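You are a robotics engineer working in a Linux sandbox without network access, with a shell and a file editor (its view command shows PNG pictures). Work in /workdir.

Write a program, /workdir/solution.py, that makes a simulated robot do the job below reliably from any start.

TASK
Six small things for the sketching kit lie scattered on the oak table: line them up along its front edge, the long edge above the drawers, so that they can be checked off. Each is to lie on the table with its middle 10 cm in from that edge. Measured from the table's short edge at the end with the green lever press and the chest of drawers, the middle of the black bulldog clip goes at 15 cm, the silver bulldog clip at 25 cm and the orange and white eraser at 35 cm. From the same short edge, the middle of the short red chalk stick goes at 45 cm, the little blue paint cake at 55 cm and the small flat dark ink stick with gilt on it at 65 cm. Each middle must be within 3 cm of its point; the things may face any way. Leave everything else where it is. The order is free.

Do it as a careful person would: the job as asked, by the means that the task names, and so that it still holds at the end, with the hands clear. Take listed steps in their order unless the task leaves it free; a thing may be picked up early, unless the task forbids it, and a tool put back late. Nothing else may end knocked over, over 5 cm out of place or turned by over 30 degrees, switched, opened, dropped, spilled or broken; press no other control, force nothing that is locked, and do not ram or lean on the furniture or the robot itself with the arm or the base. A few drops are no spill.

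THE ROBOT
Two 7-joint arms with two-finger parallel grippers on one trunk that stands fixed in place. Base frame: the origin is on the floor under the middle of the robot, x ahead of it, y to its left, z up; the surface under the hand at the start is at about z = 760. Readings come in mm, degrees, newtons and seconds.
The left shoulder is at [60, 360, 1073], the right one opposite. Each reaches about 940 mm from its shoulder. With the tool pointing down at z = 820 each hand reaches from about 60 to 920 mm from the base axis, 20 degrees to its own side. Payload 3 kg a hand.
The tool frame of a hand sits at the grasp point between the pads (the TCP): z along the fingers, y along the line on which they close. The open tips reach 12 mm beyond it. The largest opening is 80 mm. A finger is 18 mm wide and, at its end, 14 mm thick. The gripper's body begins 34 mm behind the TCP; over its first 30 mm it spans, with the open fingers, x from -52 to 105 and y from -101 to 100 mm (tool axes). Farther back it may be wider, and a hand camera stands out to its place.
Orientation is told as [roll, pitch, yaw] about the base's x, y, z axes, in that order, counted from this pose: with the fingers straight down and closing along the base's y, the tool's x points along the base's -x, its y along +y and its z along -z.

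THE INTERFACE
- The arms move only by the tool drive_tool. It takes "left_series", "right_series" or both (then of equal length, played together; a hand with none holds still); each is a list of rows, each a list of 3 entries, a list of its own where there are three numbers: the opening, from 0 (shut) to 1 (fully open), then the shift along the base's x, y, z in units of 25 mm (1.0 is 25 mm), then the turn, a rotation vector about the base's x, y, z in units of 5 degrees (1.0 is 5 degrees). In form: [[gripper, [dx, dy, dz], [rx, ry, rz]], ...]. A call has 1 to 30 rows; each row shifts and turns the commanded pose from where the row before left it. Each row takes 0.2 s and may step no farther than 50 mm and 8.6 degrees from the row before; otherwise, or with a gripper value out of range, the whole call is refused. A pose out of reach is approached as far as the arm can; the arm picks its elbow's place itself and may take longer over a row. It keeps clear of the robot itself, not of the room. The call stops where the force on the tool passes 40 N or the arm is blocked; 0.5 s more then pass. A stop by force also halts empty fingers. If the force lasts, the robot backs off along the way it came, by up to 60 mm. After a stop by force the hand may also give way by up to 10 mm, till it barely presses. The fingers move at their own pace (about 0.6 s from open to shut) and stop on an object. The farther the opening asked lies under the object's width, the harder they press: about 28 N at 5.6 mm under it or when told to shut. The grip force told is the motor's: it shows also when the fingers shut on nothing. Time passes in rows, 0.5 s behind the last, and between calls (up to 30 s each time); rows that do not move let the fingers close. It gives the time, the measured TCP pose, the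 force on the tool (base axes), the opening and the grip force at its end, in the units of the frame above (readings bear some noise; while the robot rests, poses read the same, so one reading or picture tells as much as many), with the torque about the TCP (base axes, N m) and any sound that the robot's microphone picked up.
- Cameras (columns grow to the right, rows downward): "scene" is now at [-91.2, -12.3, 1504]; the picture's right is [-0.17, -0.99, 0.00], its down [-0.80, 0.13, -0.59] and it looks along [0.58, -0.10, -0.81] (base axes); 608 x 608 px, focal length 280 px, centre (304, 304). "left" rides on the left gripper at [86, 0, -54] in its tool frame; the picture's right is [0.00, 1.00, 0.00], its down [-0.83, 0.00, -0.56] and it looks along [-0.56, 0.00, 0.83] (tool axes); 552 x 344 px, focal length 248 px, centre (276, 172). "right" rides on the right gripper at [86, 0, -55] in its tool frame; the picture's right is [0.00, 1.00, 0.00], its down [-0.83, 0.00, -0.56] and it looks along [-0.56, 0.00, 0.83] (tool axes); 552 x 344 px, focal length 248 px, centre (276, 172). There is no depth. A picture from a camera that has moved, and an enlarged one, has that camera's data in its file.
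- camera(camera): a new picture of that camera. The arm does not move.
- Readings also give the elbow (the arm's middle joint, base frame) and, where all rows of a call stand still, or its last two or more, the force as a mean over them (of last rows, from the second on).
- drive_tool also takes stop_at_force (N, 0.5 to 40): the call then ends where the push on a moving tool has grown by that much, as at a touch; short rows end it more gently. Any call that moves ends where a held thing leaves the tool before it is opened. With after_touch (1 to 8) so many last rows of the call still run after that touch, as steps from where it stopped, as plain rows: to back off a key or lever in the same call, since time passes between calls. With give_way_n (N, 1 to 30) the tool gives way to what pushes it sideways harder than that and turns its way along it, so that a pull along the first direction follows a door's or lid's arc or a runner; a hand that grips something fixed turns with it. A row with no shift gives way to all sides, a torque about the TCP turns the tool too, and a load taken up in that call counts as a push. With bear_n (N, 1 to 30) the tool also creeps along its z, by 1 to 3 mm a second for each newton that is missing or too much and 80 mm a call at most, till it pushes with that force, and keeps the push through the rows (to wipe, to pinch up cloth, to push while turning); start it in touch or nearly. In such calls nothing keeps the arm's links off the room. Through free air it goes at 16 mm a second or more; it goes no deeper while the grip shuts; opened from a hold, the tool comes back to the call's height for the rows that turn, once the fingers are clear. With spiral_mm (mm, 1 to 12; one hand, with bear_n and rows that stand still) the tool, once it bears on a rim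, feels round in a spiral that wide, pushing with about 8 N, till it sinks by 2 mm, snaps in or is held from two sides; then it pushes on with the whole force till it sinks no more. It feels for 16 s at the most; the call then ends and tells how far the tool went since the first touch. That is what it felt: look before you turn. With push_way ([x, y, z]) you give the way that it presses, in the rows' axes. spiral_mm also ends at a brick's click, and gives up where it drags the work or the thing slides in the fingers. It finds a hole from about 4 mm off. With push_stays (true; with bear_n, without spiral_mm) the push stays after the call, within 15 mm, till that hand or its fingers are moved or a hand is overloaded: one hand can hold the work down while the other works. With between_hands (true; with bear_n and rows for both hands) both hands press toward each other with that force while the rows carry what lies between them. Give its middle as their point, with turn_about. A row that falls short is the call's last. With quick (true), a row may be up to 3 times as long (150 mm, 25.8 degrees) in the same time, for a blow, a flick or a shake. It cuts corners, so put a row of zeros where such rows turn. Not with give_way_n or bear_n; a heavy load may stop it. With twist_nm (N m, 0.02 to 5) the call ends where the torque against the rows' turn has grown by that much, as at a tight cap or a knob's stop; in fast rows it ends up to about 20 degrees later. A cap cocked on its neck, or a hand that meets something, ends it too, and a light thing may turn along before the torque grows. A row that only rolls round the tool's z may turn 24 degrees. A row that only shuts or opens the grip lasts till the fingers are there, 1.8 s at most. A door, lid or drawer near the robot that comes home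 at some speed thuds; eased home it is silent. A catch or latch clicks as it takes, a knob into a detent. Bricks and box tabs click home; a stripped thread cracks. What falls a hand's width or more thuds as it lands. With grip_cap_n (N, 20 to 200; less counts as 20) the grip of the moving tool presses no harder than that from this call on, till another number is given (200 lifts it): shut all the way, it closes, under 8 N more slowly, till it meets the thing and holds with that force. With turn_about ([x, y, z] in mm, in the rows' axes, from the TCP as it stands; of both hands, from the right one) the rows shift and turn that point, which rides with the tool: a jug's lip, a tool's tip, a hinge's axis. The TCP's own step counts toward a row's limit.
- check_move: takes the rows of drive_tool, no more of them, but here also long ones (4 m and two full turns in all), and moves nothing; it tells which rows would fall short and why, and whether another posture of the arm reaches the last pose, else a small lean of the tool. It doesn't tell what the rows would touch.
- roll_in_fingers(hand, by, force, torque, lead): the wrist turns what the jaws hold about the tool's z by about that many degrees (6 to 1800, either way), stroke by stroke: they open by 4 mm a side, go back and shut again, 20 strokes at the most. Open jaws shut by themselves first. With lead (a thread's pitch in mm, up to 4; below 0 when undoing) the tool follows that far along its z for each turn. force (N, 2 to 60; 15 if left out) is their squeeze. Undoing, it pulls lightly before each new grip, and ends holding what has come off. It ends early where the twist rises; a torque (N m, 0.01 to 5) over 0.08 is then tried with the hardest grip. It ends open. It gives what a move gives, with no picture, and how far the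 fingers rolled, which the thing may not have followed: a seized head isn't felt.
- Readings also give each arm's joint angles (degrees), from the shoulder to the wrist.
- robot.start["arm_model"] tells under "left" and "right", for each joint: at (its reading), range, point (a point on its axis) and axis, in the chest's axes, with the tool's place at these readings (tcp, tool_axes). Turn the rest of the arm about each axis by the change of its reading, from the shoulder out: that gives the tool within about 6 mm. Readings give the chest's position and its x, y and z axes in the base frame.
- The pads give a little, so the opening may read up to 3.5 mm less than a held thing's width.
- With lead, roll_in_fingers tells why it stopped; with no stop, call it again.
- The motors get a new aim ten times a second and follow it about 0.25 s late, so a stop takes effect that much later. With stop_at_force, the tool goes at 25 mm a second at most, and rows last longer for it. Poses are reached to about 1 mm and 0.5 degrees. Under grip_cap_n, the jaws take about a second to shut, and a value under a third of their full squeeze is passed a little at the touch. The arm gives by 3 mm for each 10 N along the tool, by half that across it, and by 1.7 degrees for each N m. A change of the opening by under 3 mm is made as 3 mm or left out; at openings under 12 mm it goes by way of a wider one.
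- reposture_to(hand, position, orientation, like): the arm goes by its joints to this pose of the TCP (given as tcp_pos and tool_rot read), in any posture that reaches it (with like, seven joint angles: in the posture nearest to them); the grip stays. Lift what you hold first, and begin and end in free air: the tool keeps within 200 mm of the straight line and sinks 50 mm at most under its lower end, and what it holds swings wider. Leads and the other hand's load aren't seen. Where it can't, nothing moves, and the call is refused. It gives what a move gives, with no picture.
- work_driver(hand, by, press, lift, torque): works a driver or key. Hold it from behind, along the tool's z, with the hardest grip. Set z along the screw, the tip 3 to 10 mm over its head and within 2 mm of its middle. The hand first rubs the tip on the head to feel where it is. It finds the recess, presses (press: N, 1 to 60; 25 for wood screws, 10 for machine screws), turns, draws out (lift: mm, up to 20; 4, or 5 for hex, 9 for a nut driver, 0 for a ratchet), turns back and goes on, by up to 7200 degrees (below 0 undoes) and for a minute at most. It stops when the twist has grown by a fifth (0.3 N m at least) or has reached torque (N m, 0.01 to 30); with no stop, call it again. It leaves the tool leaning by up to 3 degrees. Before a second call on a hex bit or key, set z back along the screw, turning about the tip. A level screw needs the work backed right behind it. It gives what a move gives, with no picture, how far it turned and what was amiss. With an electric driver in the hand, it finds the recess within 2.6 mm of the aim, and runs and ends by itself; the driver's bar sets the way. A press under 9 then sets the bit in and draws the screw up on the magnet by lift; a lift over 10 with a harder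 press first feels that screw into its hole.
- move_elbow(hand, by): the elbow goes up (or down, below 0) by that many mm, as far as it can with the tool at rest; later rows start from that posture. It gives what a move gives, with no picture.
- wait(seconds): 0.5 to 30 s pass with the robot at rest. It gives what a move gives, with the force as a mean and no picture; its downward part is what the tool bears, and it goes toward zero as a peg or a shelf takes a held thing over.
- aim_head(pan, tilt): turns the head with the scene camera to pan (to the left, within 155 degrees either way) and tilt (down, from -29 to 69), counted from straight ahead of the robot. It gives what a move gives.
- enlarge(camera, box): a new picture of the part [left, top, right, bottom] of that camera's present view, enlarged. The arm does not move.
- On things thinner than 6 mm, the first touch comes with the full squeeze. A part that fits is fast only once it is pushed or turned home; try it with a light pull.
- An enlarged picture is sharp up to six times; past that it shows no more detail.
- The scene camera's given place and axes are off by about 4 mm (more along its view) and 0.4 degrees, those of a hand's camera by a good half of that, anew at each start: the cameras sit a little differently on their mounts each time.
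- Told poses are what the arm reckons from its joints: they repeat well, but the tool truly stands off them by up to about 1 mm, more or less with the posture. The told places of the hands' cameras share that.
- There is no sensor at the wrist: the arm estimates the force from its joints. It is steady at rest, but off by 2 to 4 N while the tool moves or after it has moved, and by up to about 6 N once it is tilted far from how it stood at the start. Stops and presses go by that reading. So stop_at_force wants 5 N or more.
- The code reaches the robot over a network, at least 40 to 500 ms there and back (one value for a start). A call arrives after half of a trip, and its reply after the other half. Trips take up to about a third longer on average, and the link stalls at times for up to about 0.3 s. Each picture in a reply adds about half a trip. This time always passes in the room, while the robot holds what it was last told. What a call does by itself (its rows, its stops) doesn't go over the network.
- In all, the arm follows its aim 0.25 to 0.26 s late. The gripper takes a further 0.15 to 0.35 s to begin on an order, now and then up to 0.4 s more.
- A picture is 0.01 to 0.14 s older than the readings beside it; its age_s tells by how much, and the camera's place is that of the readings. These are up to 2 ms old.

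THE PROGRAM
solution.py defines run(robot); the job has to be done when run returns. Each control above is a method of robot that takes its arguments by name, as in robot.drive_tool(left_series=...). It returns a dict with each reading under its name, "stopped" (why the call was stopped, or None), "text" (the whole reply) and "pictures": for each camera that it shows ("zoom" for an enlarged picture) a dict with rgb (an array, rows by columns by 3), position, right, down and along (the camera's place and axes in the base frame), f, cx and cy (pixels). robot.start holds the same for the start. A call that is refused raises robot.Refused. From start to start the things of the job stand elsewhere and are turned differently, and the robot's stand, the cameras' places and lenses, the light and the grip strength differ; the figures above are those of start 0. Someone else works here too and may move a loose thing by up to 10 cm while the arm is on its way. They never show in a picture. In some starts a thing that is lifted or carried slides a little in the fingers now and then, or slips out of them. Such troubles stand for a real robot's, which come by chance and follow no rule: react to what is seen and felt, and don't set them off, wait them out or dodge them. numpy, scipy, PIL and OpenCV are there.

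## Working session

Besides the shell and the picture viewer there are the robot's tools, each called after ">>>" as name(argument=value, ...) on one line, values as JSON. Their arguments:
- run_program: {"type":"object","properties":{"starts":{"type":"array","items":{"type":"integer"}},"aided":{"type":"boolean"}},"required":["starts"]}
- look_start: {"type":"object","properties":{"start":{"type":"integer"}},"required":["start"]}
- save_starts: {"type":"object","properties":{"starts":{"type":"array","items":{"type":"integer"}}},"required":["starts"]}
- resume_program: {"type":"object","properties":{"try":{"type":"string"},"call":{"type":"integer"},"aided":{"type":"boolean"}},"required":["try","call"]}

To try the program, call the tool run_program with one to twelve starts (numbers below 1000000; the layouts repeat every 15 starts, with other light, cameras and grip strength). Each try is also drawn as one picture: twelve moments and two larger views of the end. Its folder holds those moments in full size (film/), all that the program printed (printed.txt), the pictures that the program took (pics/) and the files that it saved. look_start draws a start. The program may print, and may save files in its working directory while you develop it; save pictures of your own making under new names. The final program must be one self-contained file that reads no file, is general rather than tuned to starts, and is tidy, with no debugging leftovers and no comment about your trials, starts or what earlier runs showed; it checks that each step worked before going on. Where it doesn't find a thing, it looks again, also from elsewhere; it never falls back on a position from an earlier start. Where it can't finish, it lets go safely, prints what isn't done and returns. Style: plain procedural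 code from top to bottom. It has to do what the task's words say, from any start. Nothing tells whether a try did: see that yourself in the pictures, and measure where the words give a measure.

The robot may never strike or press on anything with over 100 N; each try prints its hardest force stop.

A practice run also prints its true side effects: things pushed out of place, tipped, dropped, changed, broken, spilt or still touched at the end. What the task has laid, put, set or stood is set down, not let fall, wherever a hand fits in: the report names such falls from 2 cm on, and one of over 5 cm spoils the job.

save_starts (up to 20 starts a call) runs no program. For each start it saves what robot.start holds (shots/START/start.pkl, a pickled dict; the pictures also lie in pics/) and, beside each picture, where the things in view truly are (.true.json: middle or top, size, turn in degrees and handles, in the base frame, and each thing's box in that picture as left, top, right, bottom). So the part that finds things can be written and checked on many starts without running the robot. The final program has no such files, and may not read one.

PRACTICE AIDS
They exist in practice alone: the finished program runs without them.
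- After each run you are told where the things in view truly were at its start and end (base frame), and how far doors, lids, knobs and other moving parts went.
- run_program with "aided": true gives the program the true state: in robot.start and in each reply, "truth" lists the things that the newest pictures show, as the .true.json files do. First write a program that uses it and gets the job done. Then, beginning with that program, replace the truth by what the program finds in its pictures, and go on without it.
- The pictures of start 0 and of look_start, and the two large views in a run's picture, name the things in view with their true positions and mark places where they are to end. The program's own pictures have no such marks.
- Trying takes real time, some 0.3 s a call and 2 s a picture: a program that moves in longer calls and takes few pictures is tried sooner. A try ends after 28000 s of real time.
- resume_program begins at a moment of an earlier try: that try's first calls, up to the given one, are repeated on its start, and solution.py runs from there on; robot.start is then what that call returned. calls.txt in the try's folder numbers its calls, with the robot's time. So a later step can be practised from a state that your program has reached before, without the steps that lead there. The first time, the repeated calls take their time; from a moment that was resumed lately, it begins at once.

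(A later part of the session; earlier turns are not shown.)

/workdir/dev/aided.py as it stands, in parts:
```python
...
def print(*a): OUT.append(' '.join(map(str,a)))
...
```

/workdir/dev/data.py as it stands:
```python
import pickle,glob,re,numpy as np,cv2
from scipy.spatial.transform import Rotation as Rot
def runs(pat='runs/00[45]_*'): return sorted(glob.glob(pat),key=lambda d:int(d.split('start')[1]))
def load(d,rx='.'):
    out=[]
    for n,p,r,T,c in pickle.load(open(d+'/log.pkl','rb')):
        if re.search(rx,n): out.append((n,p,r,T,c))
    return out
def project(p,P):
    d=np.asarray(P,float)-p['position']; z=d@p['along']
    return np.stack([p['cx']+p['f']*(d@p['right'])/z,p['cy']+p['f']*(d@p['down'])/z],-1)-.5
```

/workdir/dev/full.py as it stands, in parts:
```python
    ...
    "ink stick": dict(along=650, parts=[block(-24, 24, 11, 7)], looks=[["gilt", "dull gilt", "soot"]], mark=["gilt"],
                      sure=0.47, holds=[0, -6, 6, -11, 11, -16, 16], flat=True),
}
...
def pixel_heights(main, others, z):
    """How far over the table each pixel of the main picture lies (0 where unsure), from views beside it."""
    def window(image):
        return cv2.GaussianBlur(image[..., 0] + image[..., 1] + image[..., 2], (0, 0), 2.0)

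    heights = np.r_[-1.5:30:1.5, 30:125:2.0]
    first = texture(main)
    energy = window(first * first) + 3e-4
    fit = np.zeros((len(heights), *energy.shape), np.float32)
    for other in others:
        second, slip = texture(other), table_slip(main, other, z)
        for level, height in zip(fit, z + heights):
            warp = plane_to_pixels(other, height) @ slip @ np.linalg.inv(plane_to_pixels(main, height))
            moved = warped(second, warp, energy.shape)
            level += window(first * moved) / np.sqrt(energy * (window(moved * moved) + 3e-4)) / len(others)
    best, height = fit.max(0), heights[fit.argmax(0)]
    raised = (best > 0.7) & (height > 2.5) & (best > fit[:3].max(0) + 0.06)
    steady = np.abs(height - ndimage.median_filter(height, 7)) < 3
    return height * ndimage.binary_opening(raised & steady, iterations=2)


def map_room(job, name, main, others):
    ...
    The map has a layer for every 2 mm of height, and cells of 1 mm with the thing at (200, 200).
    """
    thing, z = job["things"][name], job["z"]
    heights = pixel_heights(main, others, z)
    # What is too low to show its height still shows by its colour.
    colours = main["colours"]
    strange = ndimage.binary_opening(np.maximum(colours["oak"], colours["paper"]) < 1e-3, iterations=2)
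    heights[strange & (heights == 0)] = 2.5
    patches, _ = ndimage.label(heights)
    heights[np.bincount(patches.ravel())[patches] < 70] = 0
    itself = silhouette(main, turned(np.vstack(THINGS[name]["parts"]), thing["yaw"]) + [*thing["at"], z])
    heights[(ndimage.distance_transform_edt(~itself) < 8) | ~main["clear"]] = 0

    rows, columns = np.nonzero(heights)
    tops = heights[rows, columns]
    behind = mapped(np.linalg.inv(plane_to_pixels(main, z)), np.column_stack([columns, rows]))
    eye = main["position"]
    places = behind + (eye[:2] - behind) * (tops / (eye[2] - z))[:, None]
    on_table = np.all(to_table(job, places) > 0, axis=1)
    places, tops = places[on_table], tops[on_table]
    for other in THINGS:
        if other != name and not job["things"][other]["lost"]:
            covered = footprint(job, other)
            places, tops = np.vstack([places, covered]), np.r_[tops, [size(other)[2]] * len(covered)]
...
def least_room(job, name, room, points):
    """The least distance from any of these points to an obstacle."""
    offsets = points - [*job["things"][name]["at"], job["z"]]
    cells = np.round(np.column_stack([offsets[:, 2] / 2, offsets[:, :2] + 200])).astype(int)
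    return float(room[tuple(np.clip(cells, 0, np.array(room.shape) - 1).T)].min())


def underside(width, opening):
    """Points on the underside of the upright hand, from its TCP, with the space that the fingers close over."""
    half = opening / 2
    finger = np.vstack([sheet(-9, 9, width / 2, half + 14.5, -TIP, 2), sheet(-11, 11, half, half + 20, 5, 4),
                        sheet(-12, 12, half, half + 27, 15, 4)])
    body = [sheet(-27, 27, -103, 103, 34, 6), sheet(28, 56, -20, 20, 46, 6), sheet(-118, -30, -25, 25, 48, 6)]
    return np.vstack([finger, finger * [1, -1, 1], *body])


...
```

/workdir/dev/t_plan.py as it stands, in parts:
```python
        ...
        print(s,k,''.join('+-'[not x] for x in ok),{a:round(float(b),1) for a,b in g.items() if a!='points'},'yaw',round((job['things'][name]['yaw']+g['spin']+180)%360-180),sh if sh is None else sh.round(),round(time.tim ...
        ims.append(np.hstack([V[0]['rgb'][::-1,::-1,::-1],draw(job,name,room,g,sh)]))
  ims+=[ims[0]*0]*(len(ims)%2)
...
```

View /workdir/view/t.png

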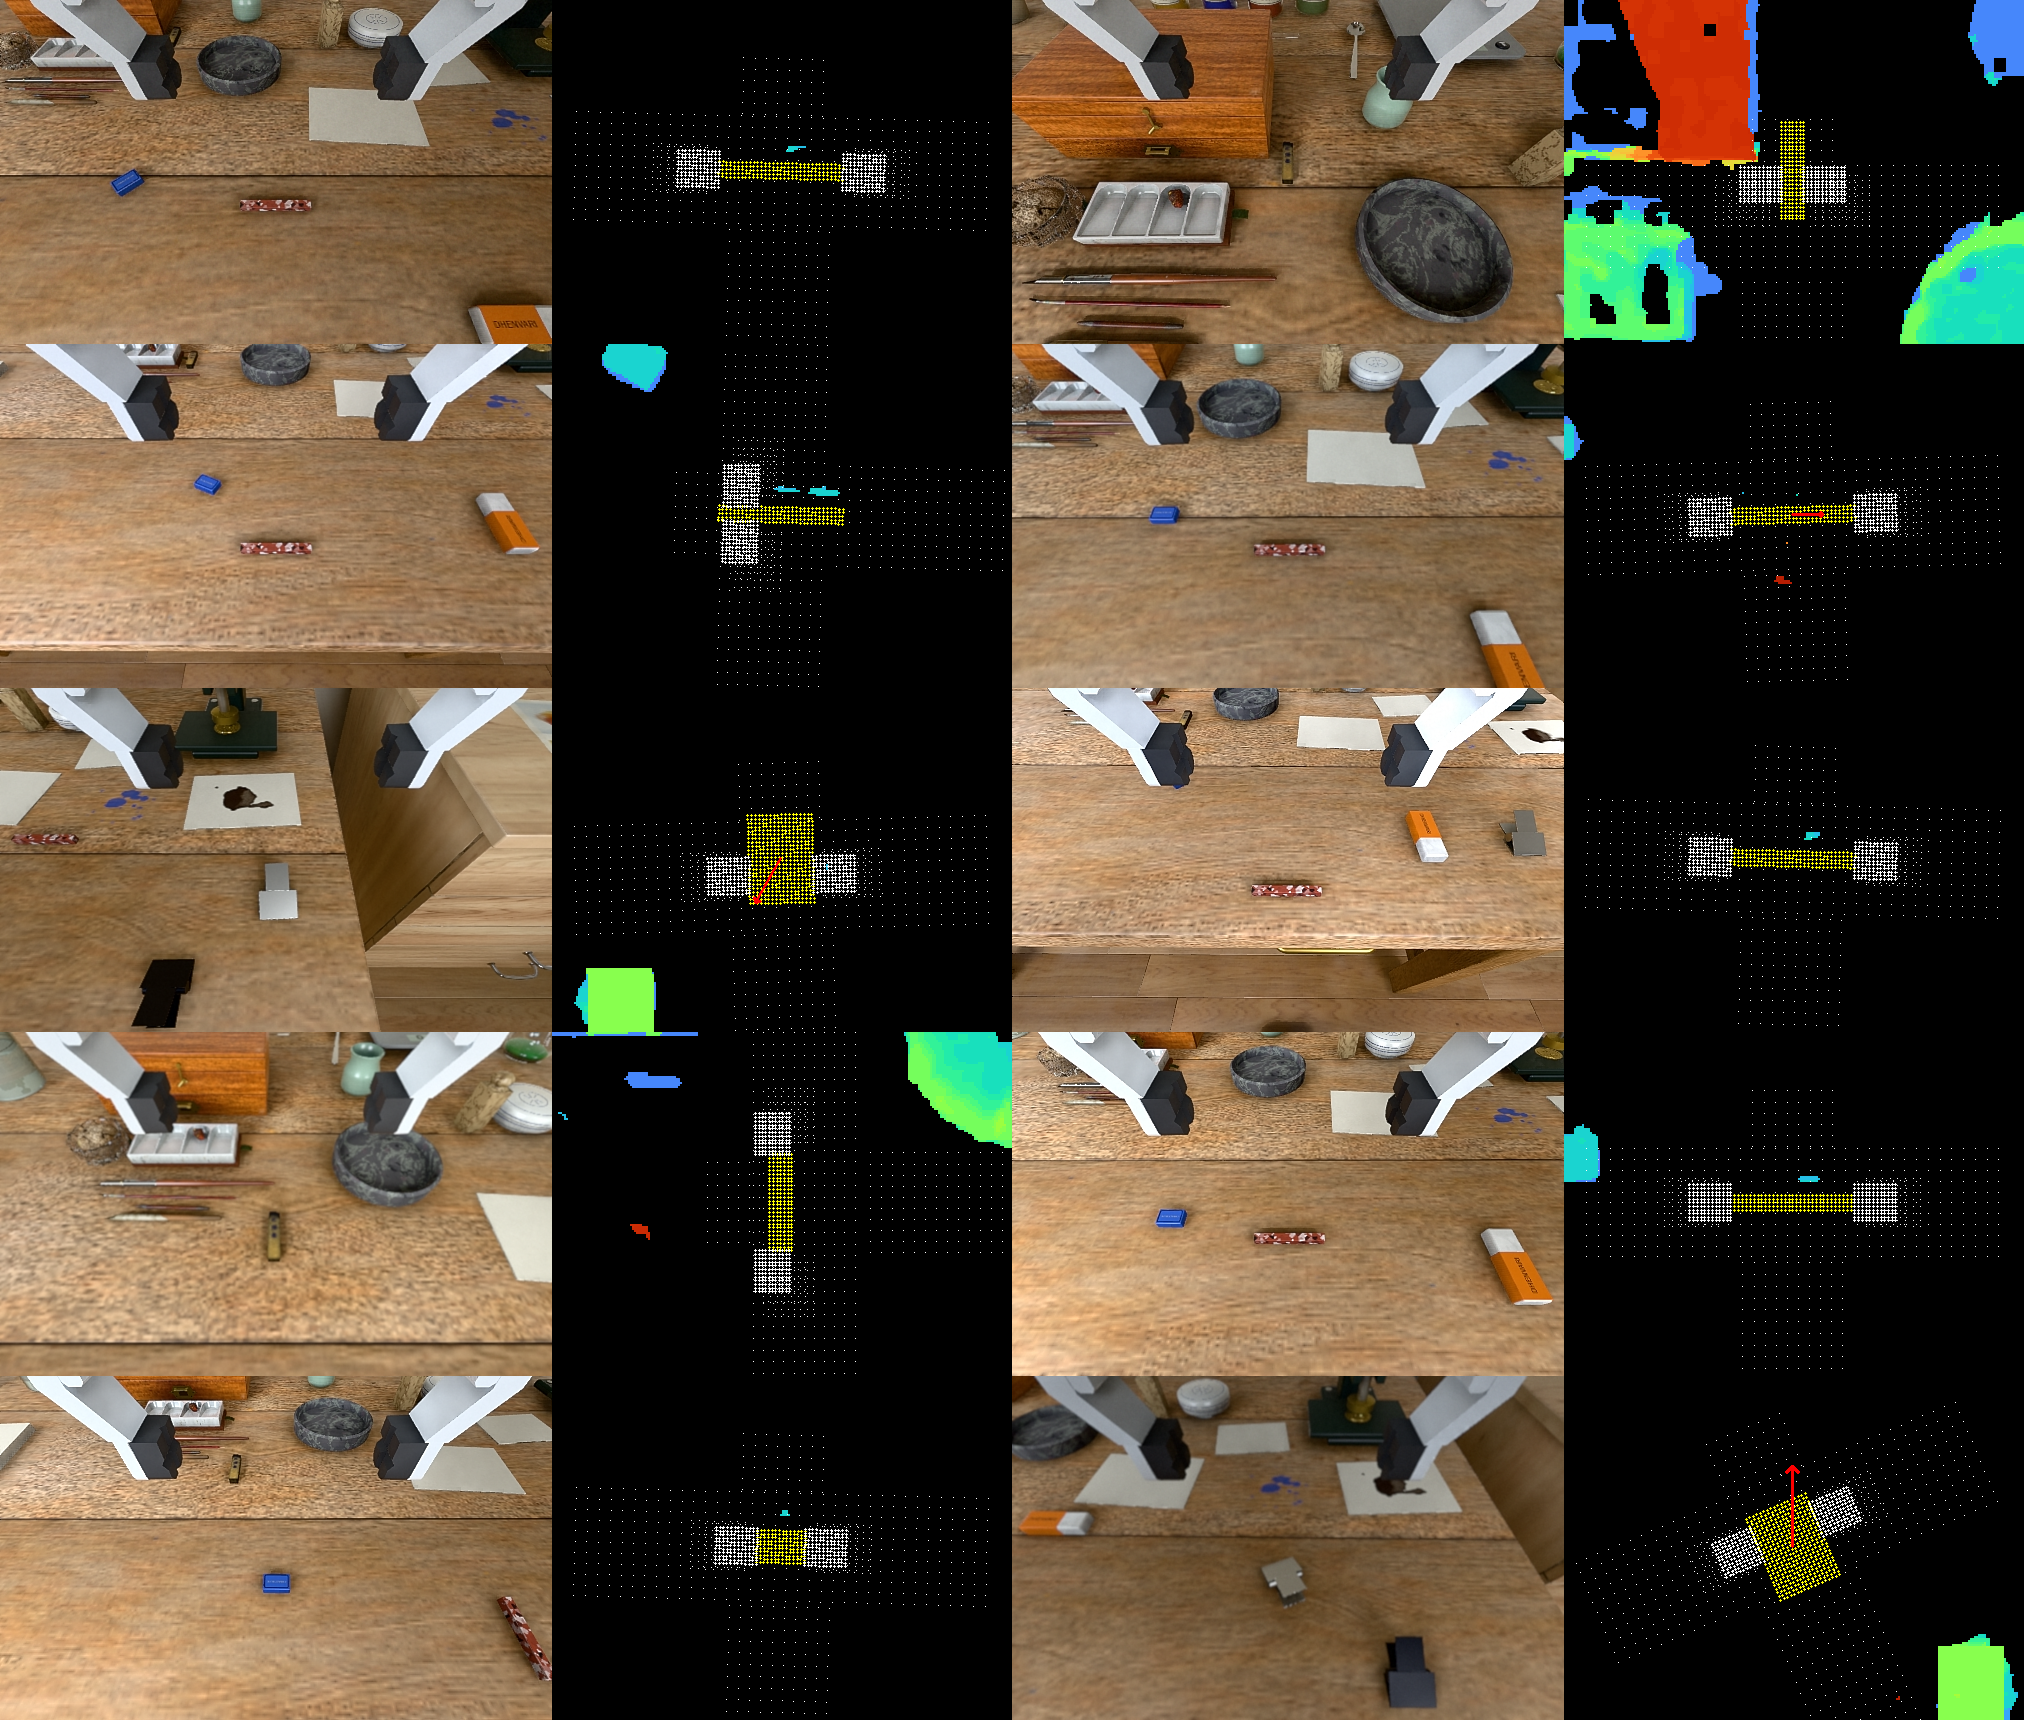

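```bash
cd /workdir && python3 - <<'E'
s=open('dev/full.py').read()
def rep(a,b):
    global s
    assert s.count(a)==1,(s.count(a),a); s=s.replace(a,b)
rep('''    patches, _ = ndimage.label(heights)
    heights[np.bincount(patches.ravel())[patches] < 70] = 0
''','')
rep('''| ~main["clear"]] = 0
''','''| ~main["clear"]] = 0
    # Specks, and patches with nothing but the oak's own colour, are false matches.
    patches, _ = ndimage.label(heights)
    heights[np.bincount(patches.ravel(), (colours["oak"] < 0.02).ravel())[patches] < 40] = 0
''')
open('dev/full.py','w').write(s)
t=open('dev/t_plan.py').read()
t=t.replace("        ims.append(","""        if 'why' in sys.argv:
            for q in G[:12]:
                r=[F.least_room(job,name,room,p[None]) for p in q['points']]; p=q['points'][np.argmin(r)]; print('   ',q['hold'],q['lean'],q['opening'],round(q['room'],1),(p-[*job['corner'],760]).round())
        ims.append(""")
open('dev/t_plan.py','w').write(t)
E
python3 dev/t_plan.py 0:ink why; python3 dev/t_plan.py all | sed "s/[{}']//g; s/opening/op/; s/width/w/" | awk '$2=="ink" || $0 !~ /lean: 0.0/ || $0 ~ /w: 62|w: 24/ || $0 ~ /room: [-0-6]\./'
```

```text
0 ink + {'hold': 11.0, 'spin': 180.0, 'lean': -20.0, 'width': 11.0, 'opening': 23.0, 'room': -1.0, 'cost': 1.3} yaw 0 None 2.2
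    11 -20 23.0 -1.0 [488. 719.  57.]
    11 -25 23.0 -1.0 [490. 695.  75.]
    16 -20 23.0 -1.0 [490. 695.  73.]
    16 -25 23.0 -1.0 [490. 695.  77.]
    11 -20 18.0 -1.0 [488. 719.  57.]
    11 -25 18.0 -1.0 [490. 695.  75.]
    16 -10 23.0 -2.2 [490. 719.  53.]
    16 -20 18.0 -1.0 [490. 695.  73.]
    6 -25 23.0 -4.0 [492. 701.   9.]
    16 -25 18.0 -1.0 [490. 695.  77.]
    6 -20 23.0 -5.2 [493. 725.  57.]
    6 -25 18.0 -3.2 [492. 698.   9.]
0 eraser +++ hold: 0.0, spin: 90.0, lean: 0.0, w: 62.0, op: 74.0, room: 19.0, cost: 1.7 yaw 0 None 2.5
0 ink + hold: 11.0, spin: 180.0, lean: -20.0, w: 11.0, op: 23.0, room: -1.0, cost: 1.3 yaw 0 None 1.8
1 eraser +++ hold: 0.0, spin: 90.0, lean: 0.0, w: 62.0, op: 74.0, room: 11.0, cost: 1.7 yaw 0 None 2.6
1 ink + hold: 16.0, spin: 180.0, lean: -20.0, w: 11.0, op: 23.0, room: 8.0, cost: 1.8 yaw -2 None 1.6
2 ink + hold: 6.0, spin: 180.0, lean: -20.0, w: 11.0, op: 23.0, room: -9.6, cost: 0.8 yaw 0 [ -0. -25.   0.] 1.6
3 ink + hold: 0.0, spin: 180.0, lean: -20.0, w: 11.0, op: 23.0, room: 10.2, cost: 0.2 yaw 0 None 1.6
4 ink + hold: 16.0, spin: 180.0, lean: -20.0, w: 11.0, op: 23.0, room: 2.2, cost: 1.8 yaw 2 None 1.6
5 ink + hold: 0.0, spin: 180.0, lean: -20.0, w: 11.0, op: 23.0, room: 10.2, cost: 0.2 yaw 0 None 1.8
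6 ink + hold: -16.0, spin: 180.0, lean: -20.0, w: 11.0, op: 23.0, room: -3.0, cost: 1.8 yaw 0 [ -0. -25.   0.] 2.0
7 ink + hold: 16.0, spin: 180.0, lean: -20.0, w: 11.0, op: 18.0, room: 5.0, cost: 3.8 yaw 0 None 1.9
8 ink + hold: 6.0, spin: 180.0, lean: -20.0, w: 11.0, op: 23.0, room: 9.0, cost: 0.8 yaw 0 None 1.8
9 ink + hold: 0.0, spin: 180.0, lean: -20.0, w: 11.0, op: 23.0, room: 21.8, cost: 0.2 yaw 0 None 1.9
10 ink + hold: 0.0, spin: 270.0, lean: -20.0, w: 48.0, op: 60.0, room: 6.4, cost: 2.6 yaw 90 None 1.5
11 ink + hold: 0.0, spin: 180.0, lean: -20.0, w: 11.0, op: 23.0, room: 30.0, cost: 0.2 yaw 0 None 1.6
12 silver ++ hold: -8.0, spin: 180.0, lean: 0.0, w: 32.0, op: 44.0, room: 1.4, cost: 0.0 yaw 23 [40.  0.  0.] 1.7
12 ink + hold: -16.0, spin: 180.0, lean: -25.0, w: 11.0, op: 23.0, room: 5.8, cost: 2.2 yaw 0 None 1.8
```

```bash
cd /workdir && sed -i 's/sheet(28, 56, -20, 20, 46, 6)/sheet(28, 54, -17, 17, 47, 6)/; s/holds=\[0, -6, 6, -11, 11, -16, 16\]/holds=[0, -6, 6, -12, 12, -18, 18]/' dev/full.py && python3 dev/t_plan.py 12:silver 10:ink 4:ink 0:ink why | awk '/hold/{n=0} n++<4'
```

```text
0 ink + {'hold': 12.0, 'spin': 180.0, 'lean': -25.0, 'width': 11.0, 'opening': 23.0, 'room': 2.0, 'cost': 1.8} yaw 0 None 2.0
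    12 -25 23.0 2.0 [493. 692.  77.]
    18 -20 23.0 2.0 [492. 692.  75.]
    12 -20 23.0 1.0 [487. 719.  57.]
4 ink + {'hold': 6.0, 'spin': 180.0, 'lean': -20.0, 'width': 11.0, 'opening': 23.0, 'room': 2.2, 'cost': 0.8} yaw 2 None 1.7
    6 -20 23.0 2.2 [449. 721.  48.]
    0 -20 23.0 1.4 [450. 721.  46.]
    -6 -25 23.0 2.0 [493. 689.  77.]
10 ink + {'hold': 0.0, 'spin': 270.0, 'lean': -20.0, 'width': 48.0, 'opening': 60.0, 'room': 6.4, 'cost': 2.6} yaw 90 None 1.8
    0 -20 60.0 6.4 [340. 561.  23.]
    0 -10 60.0 21.0 [298. 728.  71.]
    0 0 60.0 12.0 [298. 737.  61.]
12 silver ++ {'hold': -8.0, 'spin': 180.0, 'lean': 0.0, 'width': 32.0, 'opening': 44.0, 'room': 1.4, 'cost': 0.0} yaw 23 [40.  0.  0.] 2.3
    -8 0 44.0 1.4 [102. 187.  62.]
    -8 -10 44.0 2.2 [101. 187.  46.]
    -8 -25 44.0 2.2 [101. 187.  22.]
```

View /workdir/view/t.png

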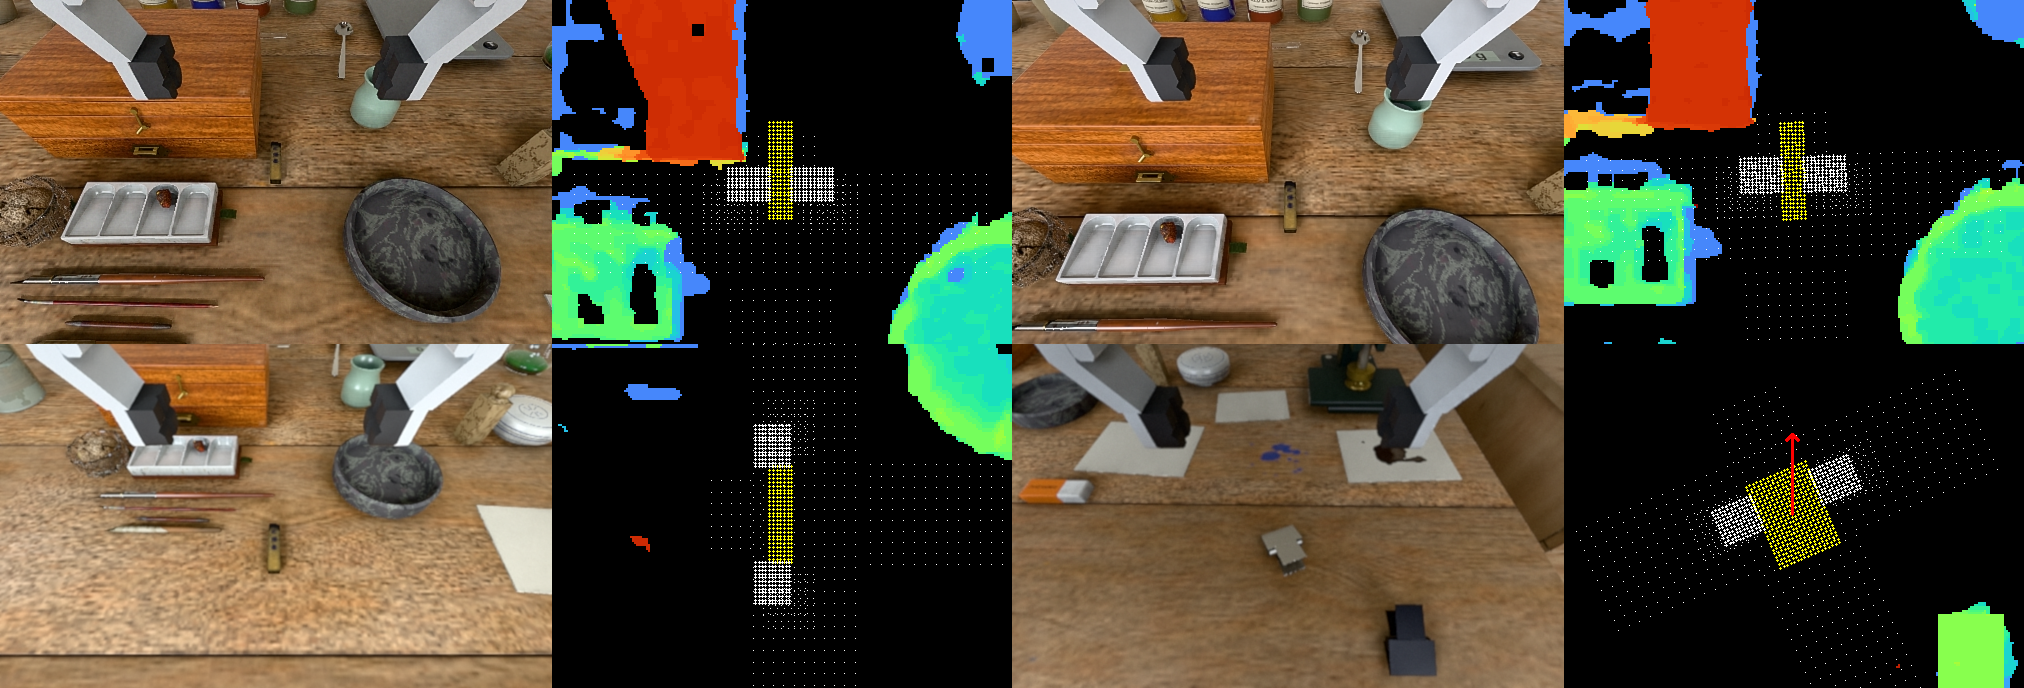

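```bash
cd /workdir && python3 - <<'E'
s=open('dev/full.py').read()
def rep(a,b):
    global s
    assert s.count(a)==1,(s.count(a),a); s=s.replace(a,b)
rep('''    best, height = fit.max(0), heights[fit.argmax(0)]
    raised = (best > 0.7) & (height > 2.5) & (best > fit[:3].max(0) + 0.06)
    steady = np.abs(height - ndimage.median_filter(height, 7)) < 3
    return height * ndimage.binary_opening(raised & steady, iterations=2)
''','''    best = fit.max(0)
    raised = ndimage.binary_opening((best > 0.7) & (best > fit[:3].max(0) + 0.06), iterations=2)
    levels, _ = cv2.filterSpeckles((fit.argmax(0) * raised).astype(np.int16), 0, 200, 2)
    return heights[levels].clip(0)
''')
open('dev/full.py','w').write(s)
E
python3 dev/t_plan.py all | sed "s/[{}']//g; s/opening/op/; s/width/w/" | awk '$2=="ink" || $0 !~ /lean: 0.0/ || $0 ~ /w: 62|w: 24/ || $0 ~ /room: [-0-6]\./'; cat dev/full.py dev/trace.py > solution.py
```

```text
0 eraser +++ hold: 0.0, spin: 90.0, lean: 0.0, w: 62.0, op: 74.0, room: 19.0, cost: 1.7 yaw 0 None 1.7
0 ink + hold: 12.0, spin: 180.0, lean: -25.0, w: 11.0, op: 23.0, room: 2.0, cost: 1.8 yaw 0 None 1.8
1 eraser +++ hold: 0.0, spin: 90.0, lean: 0.0, w: 62.0, op: 74.0, room: 11.0, cost: 1.7 yaw 0 None 2.3
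1 ink + hold: 18.0, spin: 180.0, lean: -20.0, w: 11.0, op: 23.0, room: 9.0, cost: 2.0 yaw -2 None 1.4
2 ink + hold: 6.0, spin: 180.0, lean: -20.0, w: 11.0, op: 23.0, room: -9.6, cost: 0.8 yaw 0 [ -0. -25.   0.] 1.4
3 ink + hold: 0.0, spin: 180.0, lean: -20.0, w: 11.0, op: 23.0, room: 10.2, cost: 0.2 yaw 0 None 1.8
4 ink + hold: 12.0, spin: 180.0, lean: -25.0, w: 11.0, op: 23.0, room: 8.8, cost: 1.8 yaw 2 None 1.7
5 ink + hold: 0.0, spin: 180.0, lean: -20.0, w: 11.0, op: 23.0, room: 10.2, cost: 0.2 yaw 0 None 1.8
6 ink + hold: -12.0, spin: 180.0, lean: -25.0, w: 11.0, op: 23.0, room: -3.0, cost: 1.8 yaw 0 [ 13. -22.   0.] 1.9
7 ink + hold: 12.0, spin: 180.0, lean: -20.0, w: 11.0, op: 23.0, room: 3.0, cost: 1.4 yaw 0 None 1.8
8 ink + hold: 6.0, spin: 180.0, lean: -20.0, w: 11.0, op: 23.0, room: 9.0, cost: 0.8 yaw 0 None 1.9
9 ink + hold: 0.0, spin: 180.0, lean: -20.0, w: 11.0, op: 23.0, room: 21.8, cost: 0.2 yaw 0 None 1.7
10 ink + hold: 0.0, spin: 180.0, lean: -20.0, w: 11.0, op: 23.0, room: 30.0, cost: 0.2 yaw 0 None 1.3
11 ink + hold: 0.0, spin: 180.0, lean: -20.0, w: 11.0, op: 23.0, room: 30.0, cost: 0.2 yaw 0 None 1.8
12 ink + hold: -18.0, spin: 180.0, lean: -25.0, w: 11.0, op: 23.0, room: 5.2, cost: 2.4 yaw 0 None 1.7
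```

>>> run_program(starts=[15,17])

```text
start 15: the program ran to its end; ended at 839 s after 496 calls; force stops 0; side effects: clip tipped; red chalk broken; picture: runs/007_start15/film.png
truly, at the start (base frame, mm): bulldog clip middle [527.0, -161.0, 765.0], turned -137.0 degrees; oak table front strip top [525.0, 400.0, 760.0], turned -90.0 degrees; bulldog clip middle [607.0, -361.0, 765.0], turned -133.0 degrees; eraser middle [562.0, 102.0, 766.0], turned -90.0 degrees; red chalk middle [595.0, 118.0, 764.0], turned -90.0 degrees; cobalt blue cake middle [619.0, 257.0, 764.0], turned -47.0 degrees; gilt ink stick middle [884.0, 274.0, 764.0], turned -90.0 degrees; embosser lever middle [767.0, -260.0, 969.0], turned to -0.0 degrees (shut 0.0, open 50.0); bulldog clip jaw middle [609.0, -358.0, 771.0], turned to -0.0 degrees (shut 0.0, open 32.0); blotted card middle [708.0, -290.0, 761.0], turned -87.0 degrees; embossing die middle [832.0, -260.0, 817.0], slid to 0.0 (shut 0.0, open 12.0); bulldog clip jaw middle [530.0, -159.0, 771.0], turned to -0.0 degrees (shut 0.0, open 32.0); quill pen middle [734.0, 389.0, 763.0], turned -91.0 degrees; brown pencil stub middle [746.0, 383.0, 762.0], turned -92.0 degrees; fine red brush middle [759.0, 389.0, 761.0], turned -91.0 degrees; dip pen middle [775.0, 378.0, 764.0], turned -90.0 degrees
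truly, at the end (base frame, mm): bulldog clip middle [497.0, -250.0, 767.0], turned 0.0 degrees; oak table front strip top [525.0, 400.0, 760.0], turned -90.0 degrees; bulldog clip middle [495.0, -150.0, 765.0], turned -180.0 degrees; eraser middle [499.0, -47.0, 766.0], turned -90.0 degrees; red chalk middle [7800.0, -1602.0, -59996.0], turned -90.0 degrees; cobalt blue cake middle [498.0, 150.0, 764.0], turned -1.0 degrees; gilt ink stick middle [497.0, 249.0, 764.0], turned -90.0 degrees; bulldog clip jaw middle [496.0, -250.0, 761.0], turned to -0.0 degrees (shut 0.0, open 32.0); bulldog clip jaw middle [498.0, -150.0, 771.0], turned to -0.0 degrees (shut 0.0, open 32.0); embosser lever middle [767.0, -260.0, 969.0], turned to -0.0 degrees (shut 0.0, open 50.0)
truly, parts that move: embosser lever turns from 0 (shut) to 50 (open) degrees: -0 at the start, -0 to -0 on the way, -0 at the end; bulldog clip jaw turns from 0 (shut) to 32 (open) degrees: -0 at the start, -0 to -0 on the way, -0 at the end; embossing die slides from 0 (shut) to 12 (open) mm: 0 at the start, 0 to 0 on the way, 0 at the end; bulldog clip jaw turns from 0 (shut) to 32 (open) degrees: -0 at the start, -0 to -0 on the way, -0 at the end; supply drawer slides from 0 (shut) to 320 (open) mm: 0 at the start, 0 to 0 on the way, 0 at the end; bulldog clip jaw turns from 0 (shut) to 32 (open) degrees: -0 at the start, -0 to -0 on the way, -0 at the end; bulldog clip jaw turns from 0 (shut) to 32 (open) degrees: -0 at the start, -0 to -0 on the way, -0 at the end; bulldog clip jaw turns from 0 (shut) to 32 (open) degrees: -0 at the start, -0 to -0 on the way, -0 at the end
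z 760.3 corner [398.4, -400.8] 0.00 {left=0.00 right=0.38} tries [2, 1, 1, 9, 1, 2] slides [0, 0, 0, 0, 0, 0] blocked [0, 0, 0, 1, 0, 0]
Not lined up: red chalk.

start 17: the program ran to its end; ended at 424 s after 272 calls; force stops 0; side effects: none; picture: runs/007_start17/film.png
truly, at the start (base frame, mm): bulldog clip middle [519.0, -191.0, 765.0], turned -45.0 degrees; oak table front strip top [525.0, 350.0, 760.0], turned -90.0 degrees; bulldog clip middle [605.0, -274.0, 765.0], turned 171.0 degrees; eraser middle [636.0, 42.0, 766.0], turned -90.0 degrees; red chalk middle [477.0, 113.0, 764.0], turned -90.0 degrees; cobalt blue cake middle [551.0, 185.0, 764.0], turned 64.0 degrees; gilt ink stick middle [824.0, 253.0, 764.0], turned -90.0 degrees; bulldog clip jaw middle [517.0, -188.0, 771.0], turned to -0.0 degrees (shut 0.0, open 32.0); bulldog clip jaw middle [608.0, -274.0, 771.0], turned to -0.0 degrees (shut 0.0, open 32.0); blotted card middle [708.0, -340.0, 761.0], turned -87.0 degrees; quill pen middle [734.0, 339.0, 763.0], turned -91.0 degrees; brown pencil stub middle [746.0, 333.0, 762.0], turned -92.0 degrees; trial card middle [715.0, -35.0, 761.0], turned -94.0 degrees; fine red brush middle [759.0, 339.0, 761.0], turned -91.0 degrees; slate inkstone middle [800.0, 115.0, 770.0], turned -90.0 degrees; dip pen middle [775.0, 328.0, 764.0], turned -90.0 degrees
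truly, at the end (base frame, mm): bulldog clip middle [501.0, -297.0, 765.0], turned 0.0 degrees; oak table front strip top [525.0, 350.0, 760.0], turned -90.0 degrees; bulldog clip middle [500.0, -198.0, 765.0], turned -179.0 degrees; eraser middle [498.0, -96.0, 766.0], turned 0.0 degrees; red chalk middle [501.0, 4.0, 764.0], turned 0.0 degrees; cobalt blue cake middle [502.0, 103.0, 764.0], turned 0.0 degrees; gilt ink stick middle [824.0, 253.0, 764.0], turned -90.0 degrees; bulldog clip jaw middle [498.0, -297.0, 771.0], turned to -0.0 degrees (shut 0.0, open 32.0); bulldog clip jaw middle [503.0, -198.0, 771.0], turned to -0.0 degrees (shut 0.0, open 32.0); embosser lever middle [767.0, -310.0, 969.0], turned to -0.0 degrees (shut 0.0, open 50.0)
truly, parts that move: bulldog clip jaw turns from 0 (shut) to 32 (open) degrees: -0 at the start, -0 to -0 on the way, -0 at the end; bulldog clip jaw turns from 0 (shut) to 32 (open) degrees: -0 at the start, -0 to -0 on the way, -0 at the end; embossing die slides from 0 (shut) to 12 (open) mm: 0 at the start, 0 to 0 on the way, 0 at the end; supply drawer slides from 0 (shut) to 320 (open) mm: 0 at the start, 0 to 0 on the way, 0 at the end; embosser lever turns from 0 (shut) to 50 (open) degrees: -0 at the start, -0 to -0 on the way, -0 at the end; bulldog clip jaw turns from 0 (shut) to 32 (open) degrees: -0 at the start, -0 to -0 on the way, -0 at the end; right ribbon tab turns from 0 (shut) to 50 (open) degrees: -1 at the start, -1.4 to -1 on the way, -1.4 at the end; bulldog clip jaw turns from 0 (shut) to 32 (open) degrees: -0 at the start, -0 to -0 on the way, -0 at the end
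z 760.0 corner [399.3, -446.8] -0.20 {left=0.00 right=1.89} tries [2, 1, 1, 1, 1, 9] slides [0, 0, 0, 0, 0, 0] blocked [0, 0, 0, 0, 0, 8]
Not lined up: ink stick.
```

```bash
cd /workdir && grep -n "^work_on" runs/007_start15/out.txt | head -20; awk '/^work_on.*black/{n++} n>=1' runs/007_start15/out.txt | grep -v "sightings\|^ *pic" | head -48 | cut -c1-230
```

```text
52:work_on  black bulldog clip False 
86:work_on  eraser False 
122:work_on  red chalk False 
146:work_on  blue paint cake False 
180:work_on  ink stick False 
191:work_on  black bulldog clip False 
227:work_on  silver bulldog clip False 
262:work_on  red chalk False 
270:work_on  ink stick False 
303:work_on  red chalk True 
372:work_on  red chalk True 
441:work_on  red chalk True 
505:work_on  red chalk True 
574:work_on  red chalk True 
643:work_on  red chalk True 
712:work_on  red chalk True 
work_on  black bulldog clip False 
  move  left [380.0, 430.0, 1080.3] [0.0, 0.0, 0.0]  -> True at [380.2, 430.1, 1080.9] F [-0.4, 0.4, -1.7] op 80.0 t 51.7 
  move  right [479.4, -162.3, 910.3] [0.0, 0.0, 0.0]  -> True at [478.6, -161.6, 910.6] F [-0.3, 0.0, -0.8] op 79.6 t 54.4 
  move  right [478.6, -121.6, 910.3] [0.0, 0.0, 0.0]  -> True at [479.1, -121.7, 910.5] F [-0.5, 0.2, -0.9] op 79.6 t 56.4 
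  move  right [438.6, -161.6, 910.3] [0.0, 0.0, 0.0]  -> True at [438.6, -162.3, 909.9] F [-1.6, 1.5, -0.8] op 79.6 t 58.0 
  possible_grips  right black bulldog clip   -> [{hold=-8 spin=180 lean=0 width=32.00 opening=44.00 room=30.00 cost=0.21} {hold=-5 spin=180 lean=0 width=32.00 opening=44.00 room=30.00 cost=0.52} {hold=-8 spin=180 lean=-10 width=32
  in_reach  right [535.4, -156.5, 774.1] [0.0, 0.0, 41.0]  -> True
    hover  right black bulldog clip {hold=-8 spin=180 lean=0 width=32.00 opening=44.00 room=30.00 cost=0.21} 
      move  right [438.6, -162.3, 835.3] [0.0, 0.0, 41.0] 44.00  -> True at [438.7, -162.2, 836.1] F [-1.2, 0.6, -1.5] op 43.6 t 62.0 
      move  right [535.4, -156.5, 800.6] [0.0, 0.0, 41.0] 44.00 {step=5 stop_at_force=10} -> True at [535.3, -155.7, 799.9] F [-2.2, 0.1, -2.3] op 43.6 t 67.2 
      move  right [534.7, -156.4, 796.6] [0.0, 0.0, 43.0] 44.00  -> True at [534.3, -156.1, 796.7] F [-1.0, -0.3, -2.2] op 43.6 t 68.9 
    /hover -> True
    move  right [534.7, -156.4, 774.1] [0.0, 0.0, 43.0] 44.00 {step=2 stop_at_force=6} -> True at [534.6, -156.1, 774.3] F [-0.9, -0.1, -1.6] op 43.6 t 72.2 
    drive {grip_cap_n=25} -> None at [534.6, -156.2, 774.4] F [-0.8, -0.1, -1.5] op 31.3 t 73.8 
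    move  right [534.7, -156.4, 802.1] [0.0, 0.0, 43.0] 0 {step=10} -> True at [534.4, -156.0, 801.7] F [-0.2, 0.1, -0.9] op 31.3 t 75.3 
  /pick_up -> True
  put_down  right black bulldog clip {hold=-8 spin=180 lean=0 width=32.00 opening=44.00 room=30.00 cost=0.21} 
    move  right [534.4, -156.0, 802.1] [-0.0, -0.0, 43.0] 0 {step=10} -> True at [534.3, -156.0, 801.6] F [-0.2, 0.0, -1.0] op 31.3 t 76.4 
    move  right [506.4, -250.8, 802.1] [0.0, 0.0, 0.0] 0 {step=25} -> True at [506.3, -251.3, 803.1] F [1.1, -0.1, -1.6] op 24.1 t 78.6 stopped in row 8 (right hand): the held thing left the tool; the commanded pose is now the
    move  right [506.3, -251.3, 774.1] [0.0, -0.0, 0.0] 0 {step=2 stop_at_force=6} -> True at [506.3, -251.4, 774.7] F [0.5, 0.3, -0.6] op 0.0 t 82.5 
    move  right [506.3, -251.4, 835.3] [0.0, -0.0, 0.0] 44.00 {step=20} -> True at [506.0, -251.4, 834.8] F [-0.1, 0.1, -0.9] op 44.3 t 85.5 
  /put_down -> None
  move  right [448.3, -251.4, 910.3] [0.0, 0.0, 0.0]  -> True at [449.2, -251.2, 910.7] F [0.1, -0.4, -0.7] op 80.0 t 87.0 
/work_on -> None
work_on  eraser False 
  move  right [380.0, -430.0, 1080.3] [0.0, 0.0, 0.0]  -> True at [378.7, -430.2, 1080.1] F [-0.6, 0.6, -0.2] op 80.0 t 90.8 
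  move  left [510.9, 99.2, 910.3] [0.0, 0.0, 0.0]  -> True at [511.4, 98.9, 909.7] F [-0.6, 1.0, -0.9] op 80.0 t 93.7 
  move  left [511.4, 138.9, 910.3] [0.0, 0.0, 0.0]  -> True at [510.8, 139.4, 910.6] F [0.9, -0.2, 0.0] op 80.0 t 96.3 
  move  left [471.4, 98.9, 910.3] [0.0, 0.0, 0.0]  -> True at [471.4, 98.4, 910.6] F [-0.4, 0.4, -1.4] op 80.0 t 98.0 
  possible_grips  left eraser   -> [{hold=0 spin=90 lean=0 width=62.00 opening=74.00 room=18.00 cost=1.70} {hold=0 spin=90 lean=-10 width=62.00 opening=74.00 room=16.00 cost=2.50} {hold=0 spin=90 lean=-20 width=62.00 opening=74.00
  in_reach  left [560.9, 99.7, 774.1] [0.0, 0.0, 0.0]  -> True
    hover  left eraser {hold=0 spin=90 lean=0 width=62.00 opening=74.00 room=18.00 cost=1.70} 
      move  left [471.4, 98.4, 835.3] [0.0, 0.0, 0.0] 74.00  -> True at [471.8, 98.9, 835.1] F [-1.5, 0.9, -1.1] op 74.0 t 101.8 
      move  left [560.9, 99.7, 800.6] [0.0, 0.0, 0.0] 74.00 {step=5 stop_at_force=10} -> True at [561.6, 98.8, 801.4] F [-0.6, 1.5, 0.1] op 74.0 t 106.7 
      move  left [561.4, 100.2, 796.6] [0.0, 0.0, 0.0] 74.00  -> True at [561.4, 99.7, 796.0] F [-0.4, 1.3, 0.6] op 74.0 t 108.5 
    /hover -> True
    move  left [561.4, 100.2, 774.1] [0.0, 0.0, 0.0] 74.00 {step=2 stop_at_force=6} -> True at [561.2, 99.9, 774.5] F [-0.2, 0.1, 1.0] op 74.0 t 111.6 
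    drive {grip_cap_n=25} -> None at [561.2, 99.8, 774.6] F [-0.6, -0.2, -1.3] op 61.4 t 113.6 
    move  left [561.4, 100.2, 802.1] [0.0, 0.0, 0.0] 0 {step=10} -> True at [562.3, 100.0, 801.9] F [0.0, 0.5, -0.8] op 61.4 t 115.1 
  /pick_up -> True
  put_down  left eraser {hold=0 spin=90 lean=0 width=62.00 opening=74.00 room=18.00 cost=1.70} 
    move  left [562.3, 100.0, 802.1] [-0.0, -0.0, -0.0] 0 {step=10} -> True at [562.2, 100.1, 801.8] F [-0.1, 0.3, -0.5] op 61.4 t 116.2 
    move  left [498.4, -50.8, 802.1] [0.0, 0.0, 0.0] 0 {step=25} -> True at [497.9, -50.7, 802.1] F [0.3, 0.6, -0.3] op 56.4 t 118.8 stopped in row 8 (left hand): the held thing left the tool; the commanded pose is now the 
    move  left [497.9, -50.7, 774.1] [-0.0, -0.0, 0.0] 0 {step=2 stop_at_force=6} -> False at [497.8, -51.1, 784.2] F [0.2, 0.6, 0.4] op 0.0 t 121.8 stopped in row 12 (left hand): the force on the tool changed by as much as was as
    move  left [497.9, -51.1, 835.3] [-0.0, 0.0, 0.0] 74.00 {step=20} -> True at [498.0, -50.8, 834.9] F [0.3, 1.0, -0.3] op 73.8 t 124.9 
  /put_down -> None
  move  left [447.8, -51.1, 910.3] [0.0, 0.0, 0.0]  -> True at [447.7, -50.5, 910.4] F [-0.3, 0.1, -0.4] op 79.8 t 126.4 
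/work_on -> None
```

```bash
cd /workdir && awk '/^work_on.*chalk/{n++} n==1' runs/007_start15/out.txt | head -36 | cut -c1-260; echo; awk '/^work_on.*ink/{n++} n==2' runs/007_start17/out.txt | head -30 | cut -c1-330
```

```text
work_on  red chalk False 
  move  left [543.9, 116.2, 910.3] [0.0, 0.0, 0.0]  -> True at [544.0, 116.2, 910.1] F [-0.5, 0.4, -1.1] op 79.8 t 129.4 
  pic 21 left
  sightings  red chalk 760.30 [593.9, 116.2] 110  -> [{score=0.64 at=[594.4, 116.7] yaw=268.50} {score=0.64 at=[594.4, 116.7] yaw=268.50}]
  sightings  blue paint cake 760.30 [617.9, 255.7] 110  -> [{score=0.80 at=[617.9, 255.7] yaw=313.00}]
  move  left [544.0, 156.2, 910.3] [0.0, 0.0, 0.0]  -> True at [543.5, 155.7, 910.6] F [-0.2, 0.0, 0.6] op 79.8 t 131.9 
  pic 22 left
  move  left [504.0, 116.2, 910.3] [0.0, 0.0, 0.0]  -> True at [504.2, 115.6, 910.3] F [-1.3, 1.2, -0.4] op 79.8 t 133.6 
  pic 23 left
  possible_grips  left red chalk   -> [{hold=0 spin=0 lean=0 width=7.50 opening=19.50 room=30.00 cost=0.71} {hold=0 spin=180 lean=0 width=7.50 opening=19.50 room=30.00 cost=1.08} {hold=0 spin=0 lean=-10 width=7.50 opening=19.50 room=30.00 cost=1.52}]
  in_reach  left [594.4, 116.7, 774.1] [0.0, 0.0, -92.0]  -> True
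  pick_up  left red chalk {hold=0 spin=0 lean=0 width=7.50 opening=19.50 room=30.00 cost=0.71} 
    hover  left red chalk {hold=0 spin=0 lean=0 width=7.50 opening=19.50 room=30.00 cost=0.71} 
      move  left [504.2, 115.6, 835.3] [0.0, 0.0, -92.0] 19.50  -> True at [504.1, 115.9, 834.5] F [-1.3, 1.1, -0.4] op 20.0 t 139.4 
      move  left [594.4, 116.7, 800.6] [0.0, 0.0, -92.0] 19.50 {step=5 stop_at_force=10} -> True at [594.1, 116.5, 801.1] F [-1.4, 0.7, -0.2] op 20.0 t 144.3 
      pic 24 left
      sightings  red chalk 760.30 [594.4, 116.7] 12  -> [{score=0.73 at=[593.9, 116.2] yaw=270.00} {score=0.73 at=[593.9, 116.2] yaw=270.00}]
      move  left [593.9, 116.2, 796.6] [0.0, 0.0, -90.0] 19.50  -> True at [594.0, 115.3, 796.3] F [0.3, 0.4, 0.9] op 20.0 t 146.1 
    /hover -> True
    move  left [593.9, 116.2, 774.1] [0.0, 0.0, -90.0] 19.50 {step=2 stop_at_force=6} -> True at [593.9, 117.0, 774.5] F [-0.7, 0.4, 0.6] op 20.0 t 149.4 
    drive {grip_cap_n=25} -> None at [594.0, 116.9, 774.4] F [0.1, 0.3, -1.1] op 0.0 t 151.0 stopped in row 1 (left hand): the held thing left the tool; the commanded pose is now the 
    move  left [594.0, 116.7, 835.3] [-0.0, 0.0, -90.0] 19.50 {step=20} -> True at [593.9, 117.3, 835.5] F [-1.7, 0.5, -1.3] op 20.0 t 154.1 
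  /pick_up -> False
/work_on -> None
work_on  blue paint cake False 
  move  left [567.9, 255.7, 910.3] [0.0, 0.0, 0.0]  -> True at [568.1, 254.7, 910.5] F [-0.8, 0.2, 0.2] op 80.0 t 157.6 
  pic 25 left
  sightings  red chalk 760.30 [593.9, 116.2] 110  -> [{score=0.00 at=[592.9, 117.2] yaw=270.00} {score=0.00 at=[592.9, 117.2] yaw=270.00}]
  sightings  blue paint cake 760.30 [617.9, 255.7] 110  -> [{score=0.82 at=[618.4, 255.7] yaw=313.00}]
  move  left [568.1, 294.7, 910.3] [0.0, 0.0, 0.0]  -> True at [568.0, 294.2, 910.5] F [-0.8, 0.2, 0.0] op 80.0 t 160.1 
  pic 26 left
  move  left [528.1, 254.7, 910.3] [0.0, 0.0, 0.0]  -> True at [528.2, 255.2, 910.6] F [0.8, 1.6, -0.9] op 80.0 t 161.8 
  pic 27 left
  possible_grips  left blue paint cake   -> [{hold=0 spin=0 lean=0 width=16.00 opening=28.00 room=30.00 cost=0.27} {hold=-4 spin=0 lean=0 width=16.00 opening=28.00 room=30.00 cost=0.67} {hold=4 spin=0 lean=0 width=16.00 opening=28.00 room=30.00 cost=0.67}]
  in_reach  left [618.4, 255.7, 774.1] [0.0, 0.0, -47.0]  -> True
  pick_up  left blue paint cake {hold=0 spin=0 lean=0 width=16.00 opening=28.00 room=30.00 cost=0.27} 

work_on  ink stick True 
  move  right [380.0, -430.0, 1080.0] [0.0, 0.0, 0.0]  -> True at [379.6, -430.4, 1079.5] F [0.6, -0.1, 1.1] op 80.0 t 260.4 
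  move  left [776.4, 252.4, 910.0] [0.0, 0.0, 0.0]  -> True at [775.9, 252.7, 910.2] F [0.6, 0.4, 1.1] op 79.8 t 263.8 
  pic 43 left
  sightings  ink stick 760.00 [826.4, 252.4] 110  -> [{score=0.62 at=[825.9, 252.9] yaw=180.00} {score=0.36 at=[903.4, 355.9] yaw=257.00}]
  move  left [775.9, 292.7, 910.0] [0.0, 0.0, 0.0]  -> True at [775.8, 292.6, 910.5] F [0.5, 0.6, 0.7] op 79.8 t 265.5 
  pic 44 left
  move  left [735.9, 252.7, 910.0] [0.0, 0.0, 0.0]  -> True at [736.5, 252.2, 909.5] F [0.8, 0.4, 1.0] op 79.8 t 266.9 
  pic 45 left
  possible_grips  left ink stick   -> [{hold=6 spin=180 lean=-20 width=11.00 opening=23.00 room=-8.59 cost=0.80} {hold=6 spin=180 lean=-25 width=11.00 opening=23.00 room=-8.59 cost=1.20} {hold=12 spin=180 lean=-20 width=11.00 opening=23.00 room=-8.39 cost=1.40}]
  in_reach  left [819.9, 252.9, 776.1] [0.0, -20.0, 0.0]  -> True
  way_out  ink stick  [{hold=6 spin=180 lean=-20 width=11.00 opening=23.00 room=-8.59 cost=0.80} {hold=6 spin=180 lean=-25 width=11.00 opening=23.00 room=-8.59 cost=1.20} {hold=12 spin=180 lean=-20 width=11.00 opening=23.00 room=-8.39 cost=1.40}]  -> None
  pick_up  left ink stick {hold=6 spin=180 lean=-20 width=11.00 opening=23.00 room=-8.59 cost=0.80} 
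    hover  left ink stick {hold=6 spin=180 lean=-20 width=11.00 opening=23.00 room=-8.59 cost=0.80} 
      move  left [736.5, 252.2, 835.0] [0.0, -20.0, 0.0] 23.00  -> True at [736.4, 252.5, 835.2] F [0.9, 1.0, 1.1] op 23.4 t 270.9 
      move  left [819.9, 252.9, 802.6] [0.0, -20.0, 0.0] 23.00 {step=5 stop_at_force=10} -> True at [818.9, 252.5, 802.8] F [-0.3, -0.4, 0.7] op 23.4 t 275.3 
      pic 46 left
      sightings  ink stick 760.00 [825.9, 252.9] 12  -> [{score=0.62 at=[825.9, 251.9] yaw=180.00}]
      move  left [819.9, 251.9, 798.6] [0.0, -20.0, 0.0] 23.00  -> True at [820.3, 252.1, 798.5] F [-0.4, 0.2, 1.0] op 23.4 t 276.9 
    /hover -> True
    move  left [819.9, 251.9, 776.1] [0.0, -20.0, 0.0] 23.00 {step=2 stop_at_force=6} -> False at [820.4, 251.9, 792.8] F [-0.2, -0.3, 2.4] op 23.4 t 278.5 stopped in row 5 (left hand): the force on the tool changed by as much as was asked; the c
    move  left [820.5, 251.9, 835.0] [-0.0, -20.0, 0.0] 23.00 {step=20} -> True at [820.4, 252.2, 834.5] F [0.6, 0.6, -0.1] op 23.4 t 280.7 
  /pick_up -> False
/work_on -> None
```

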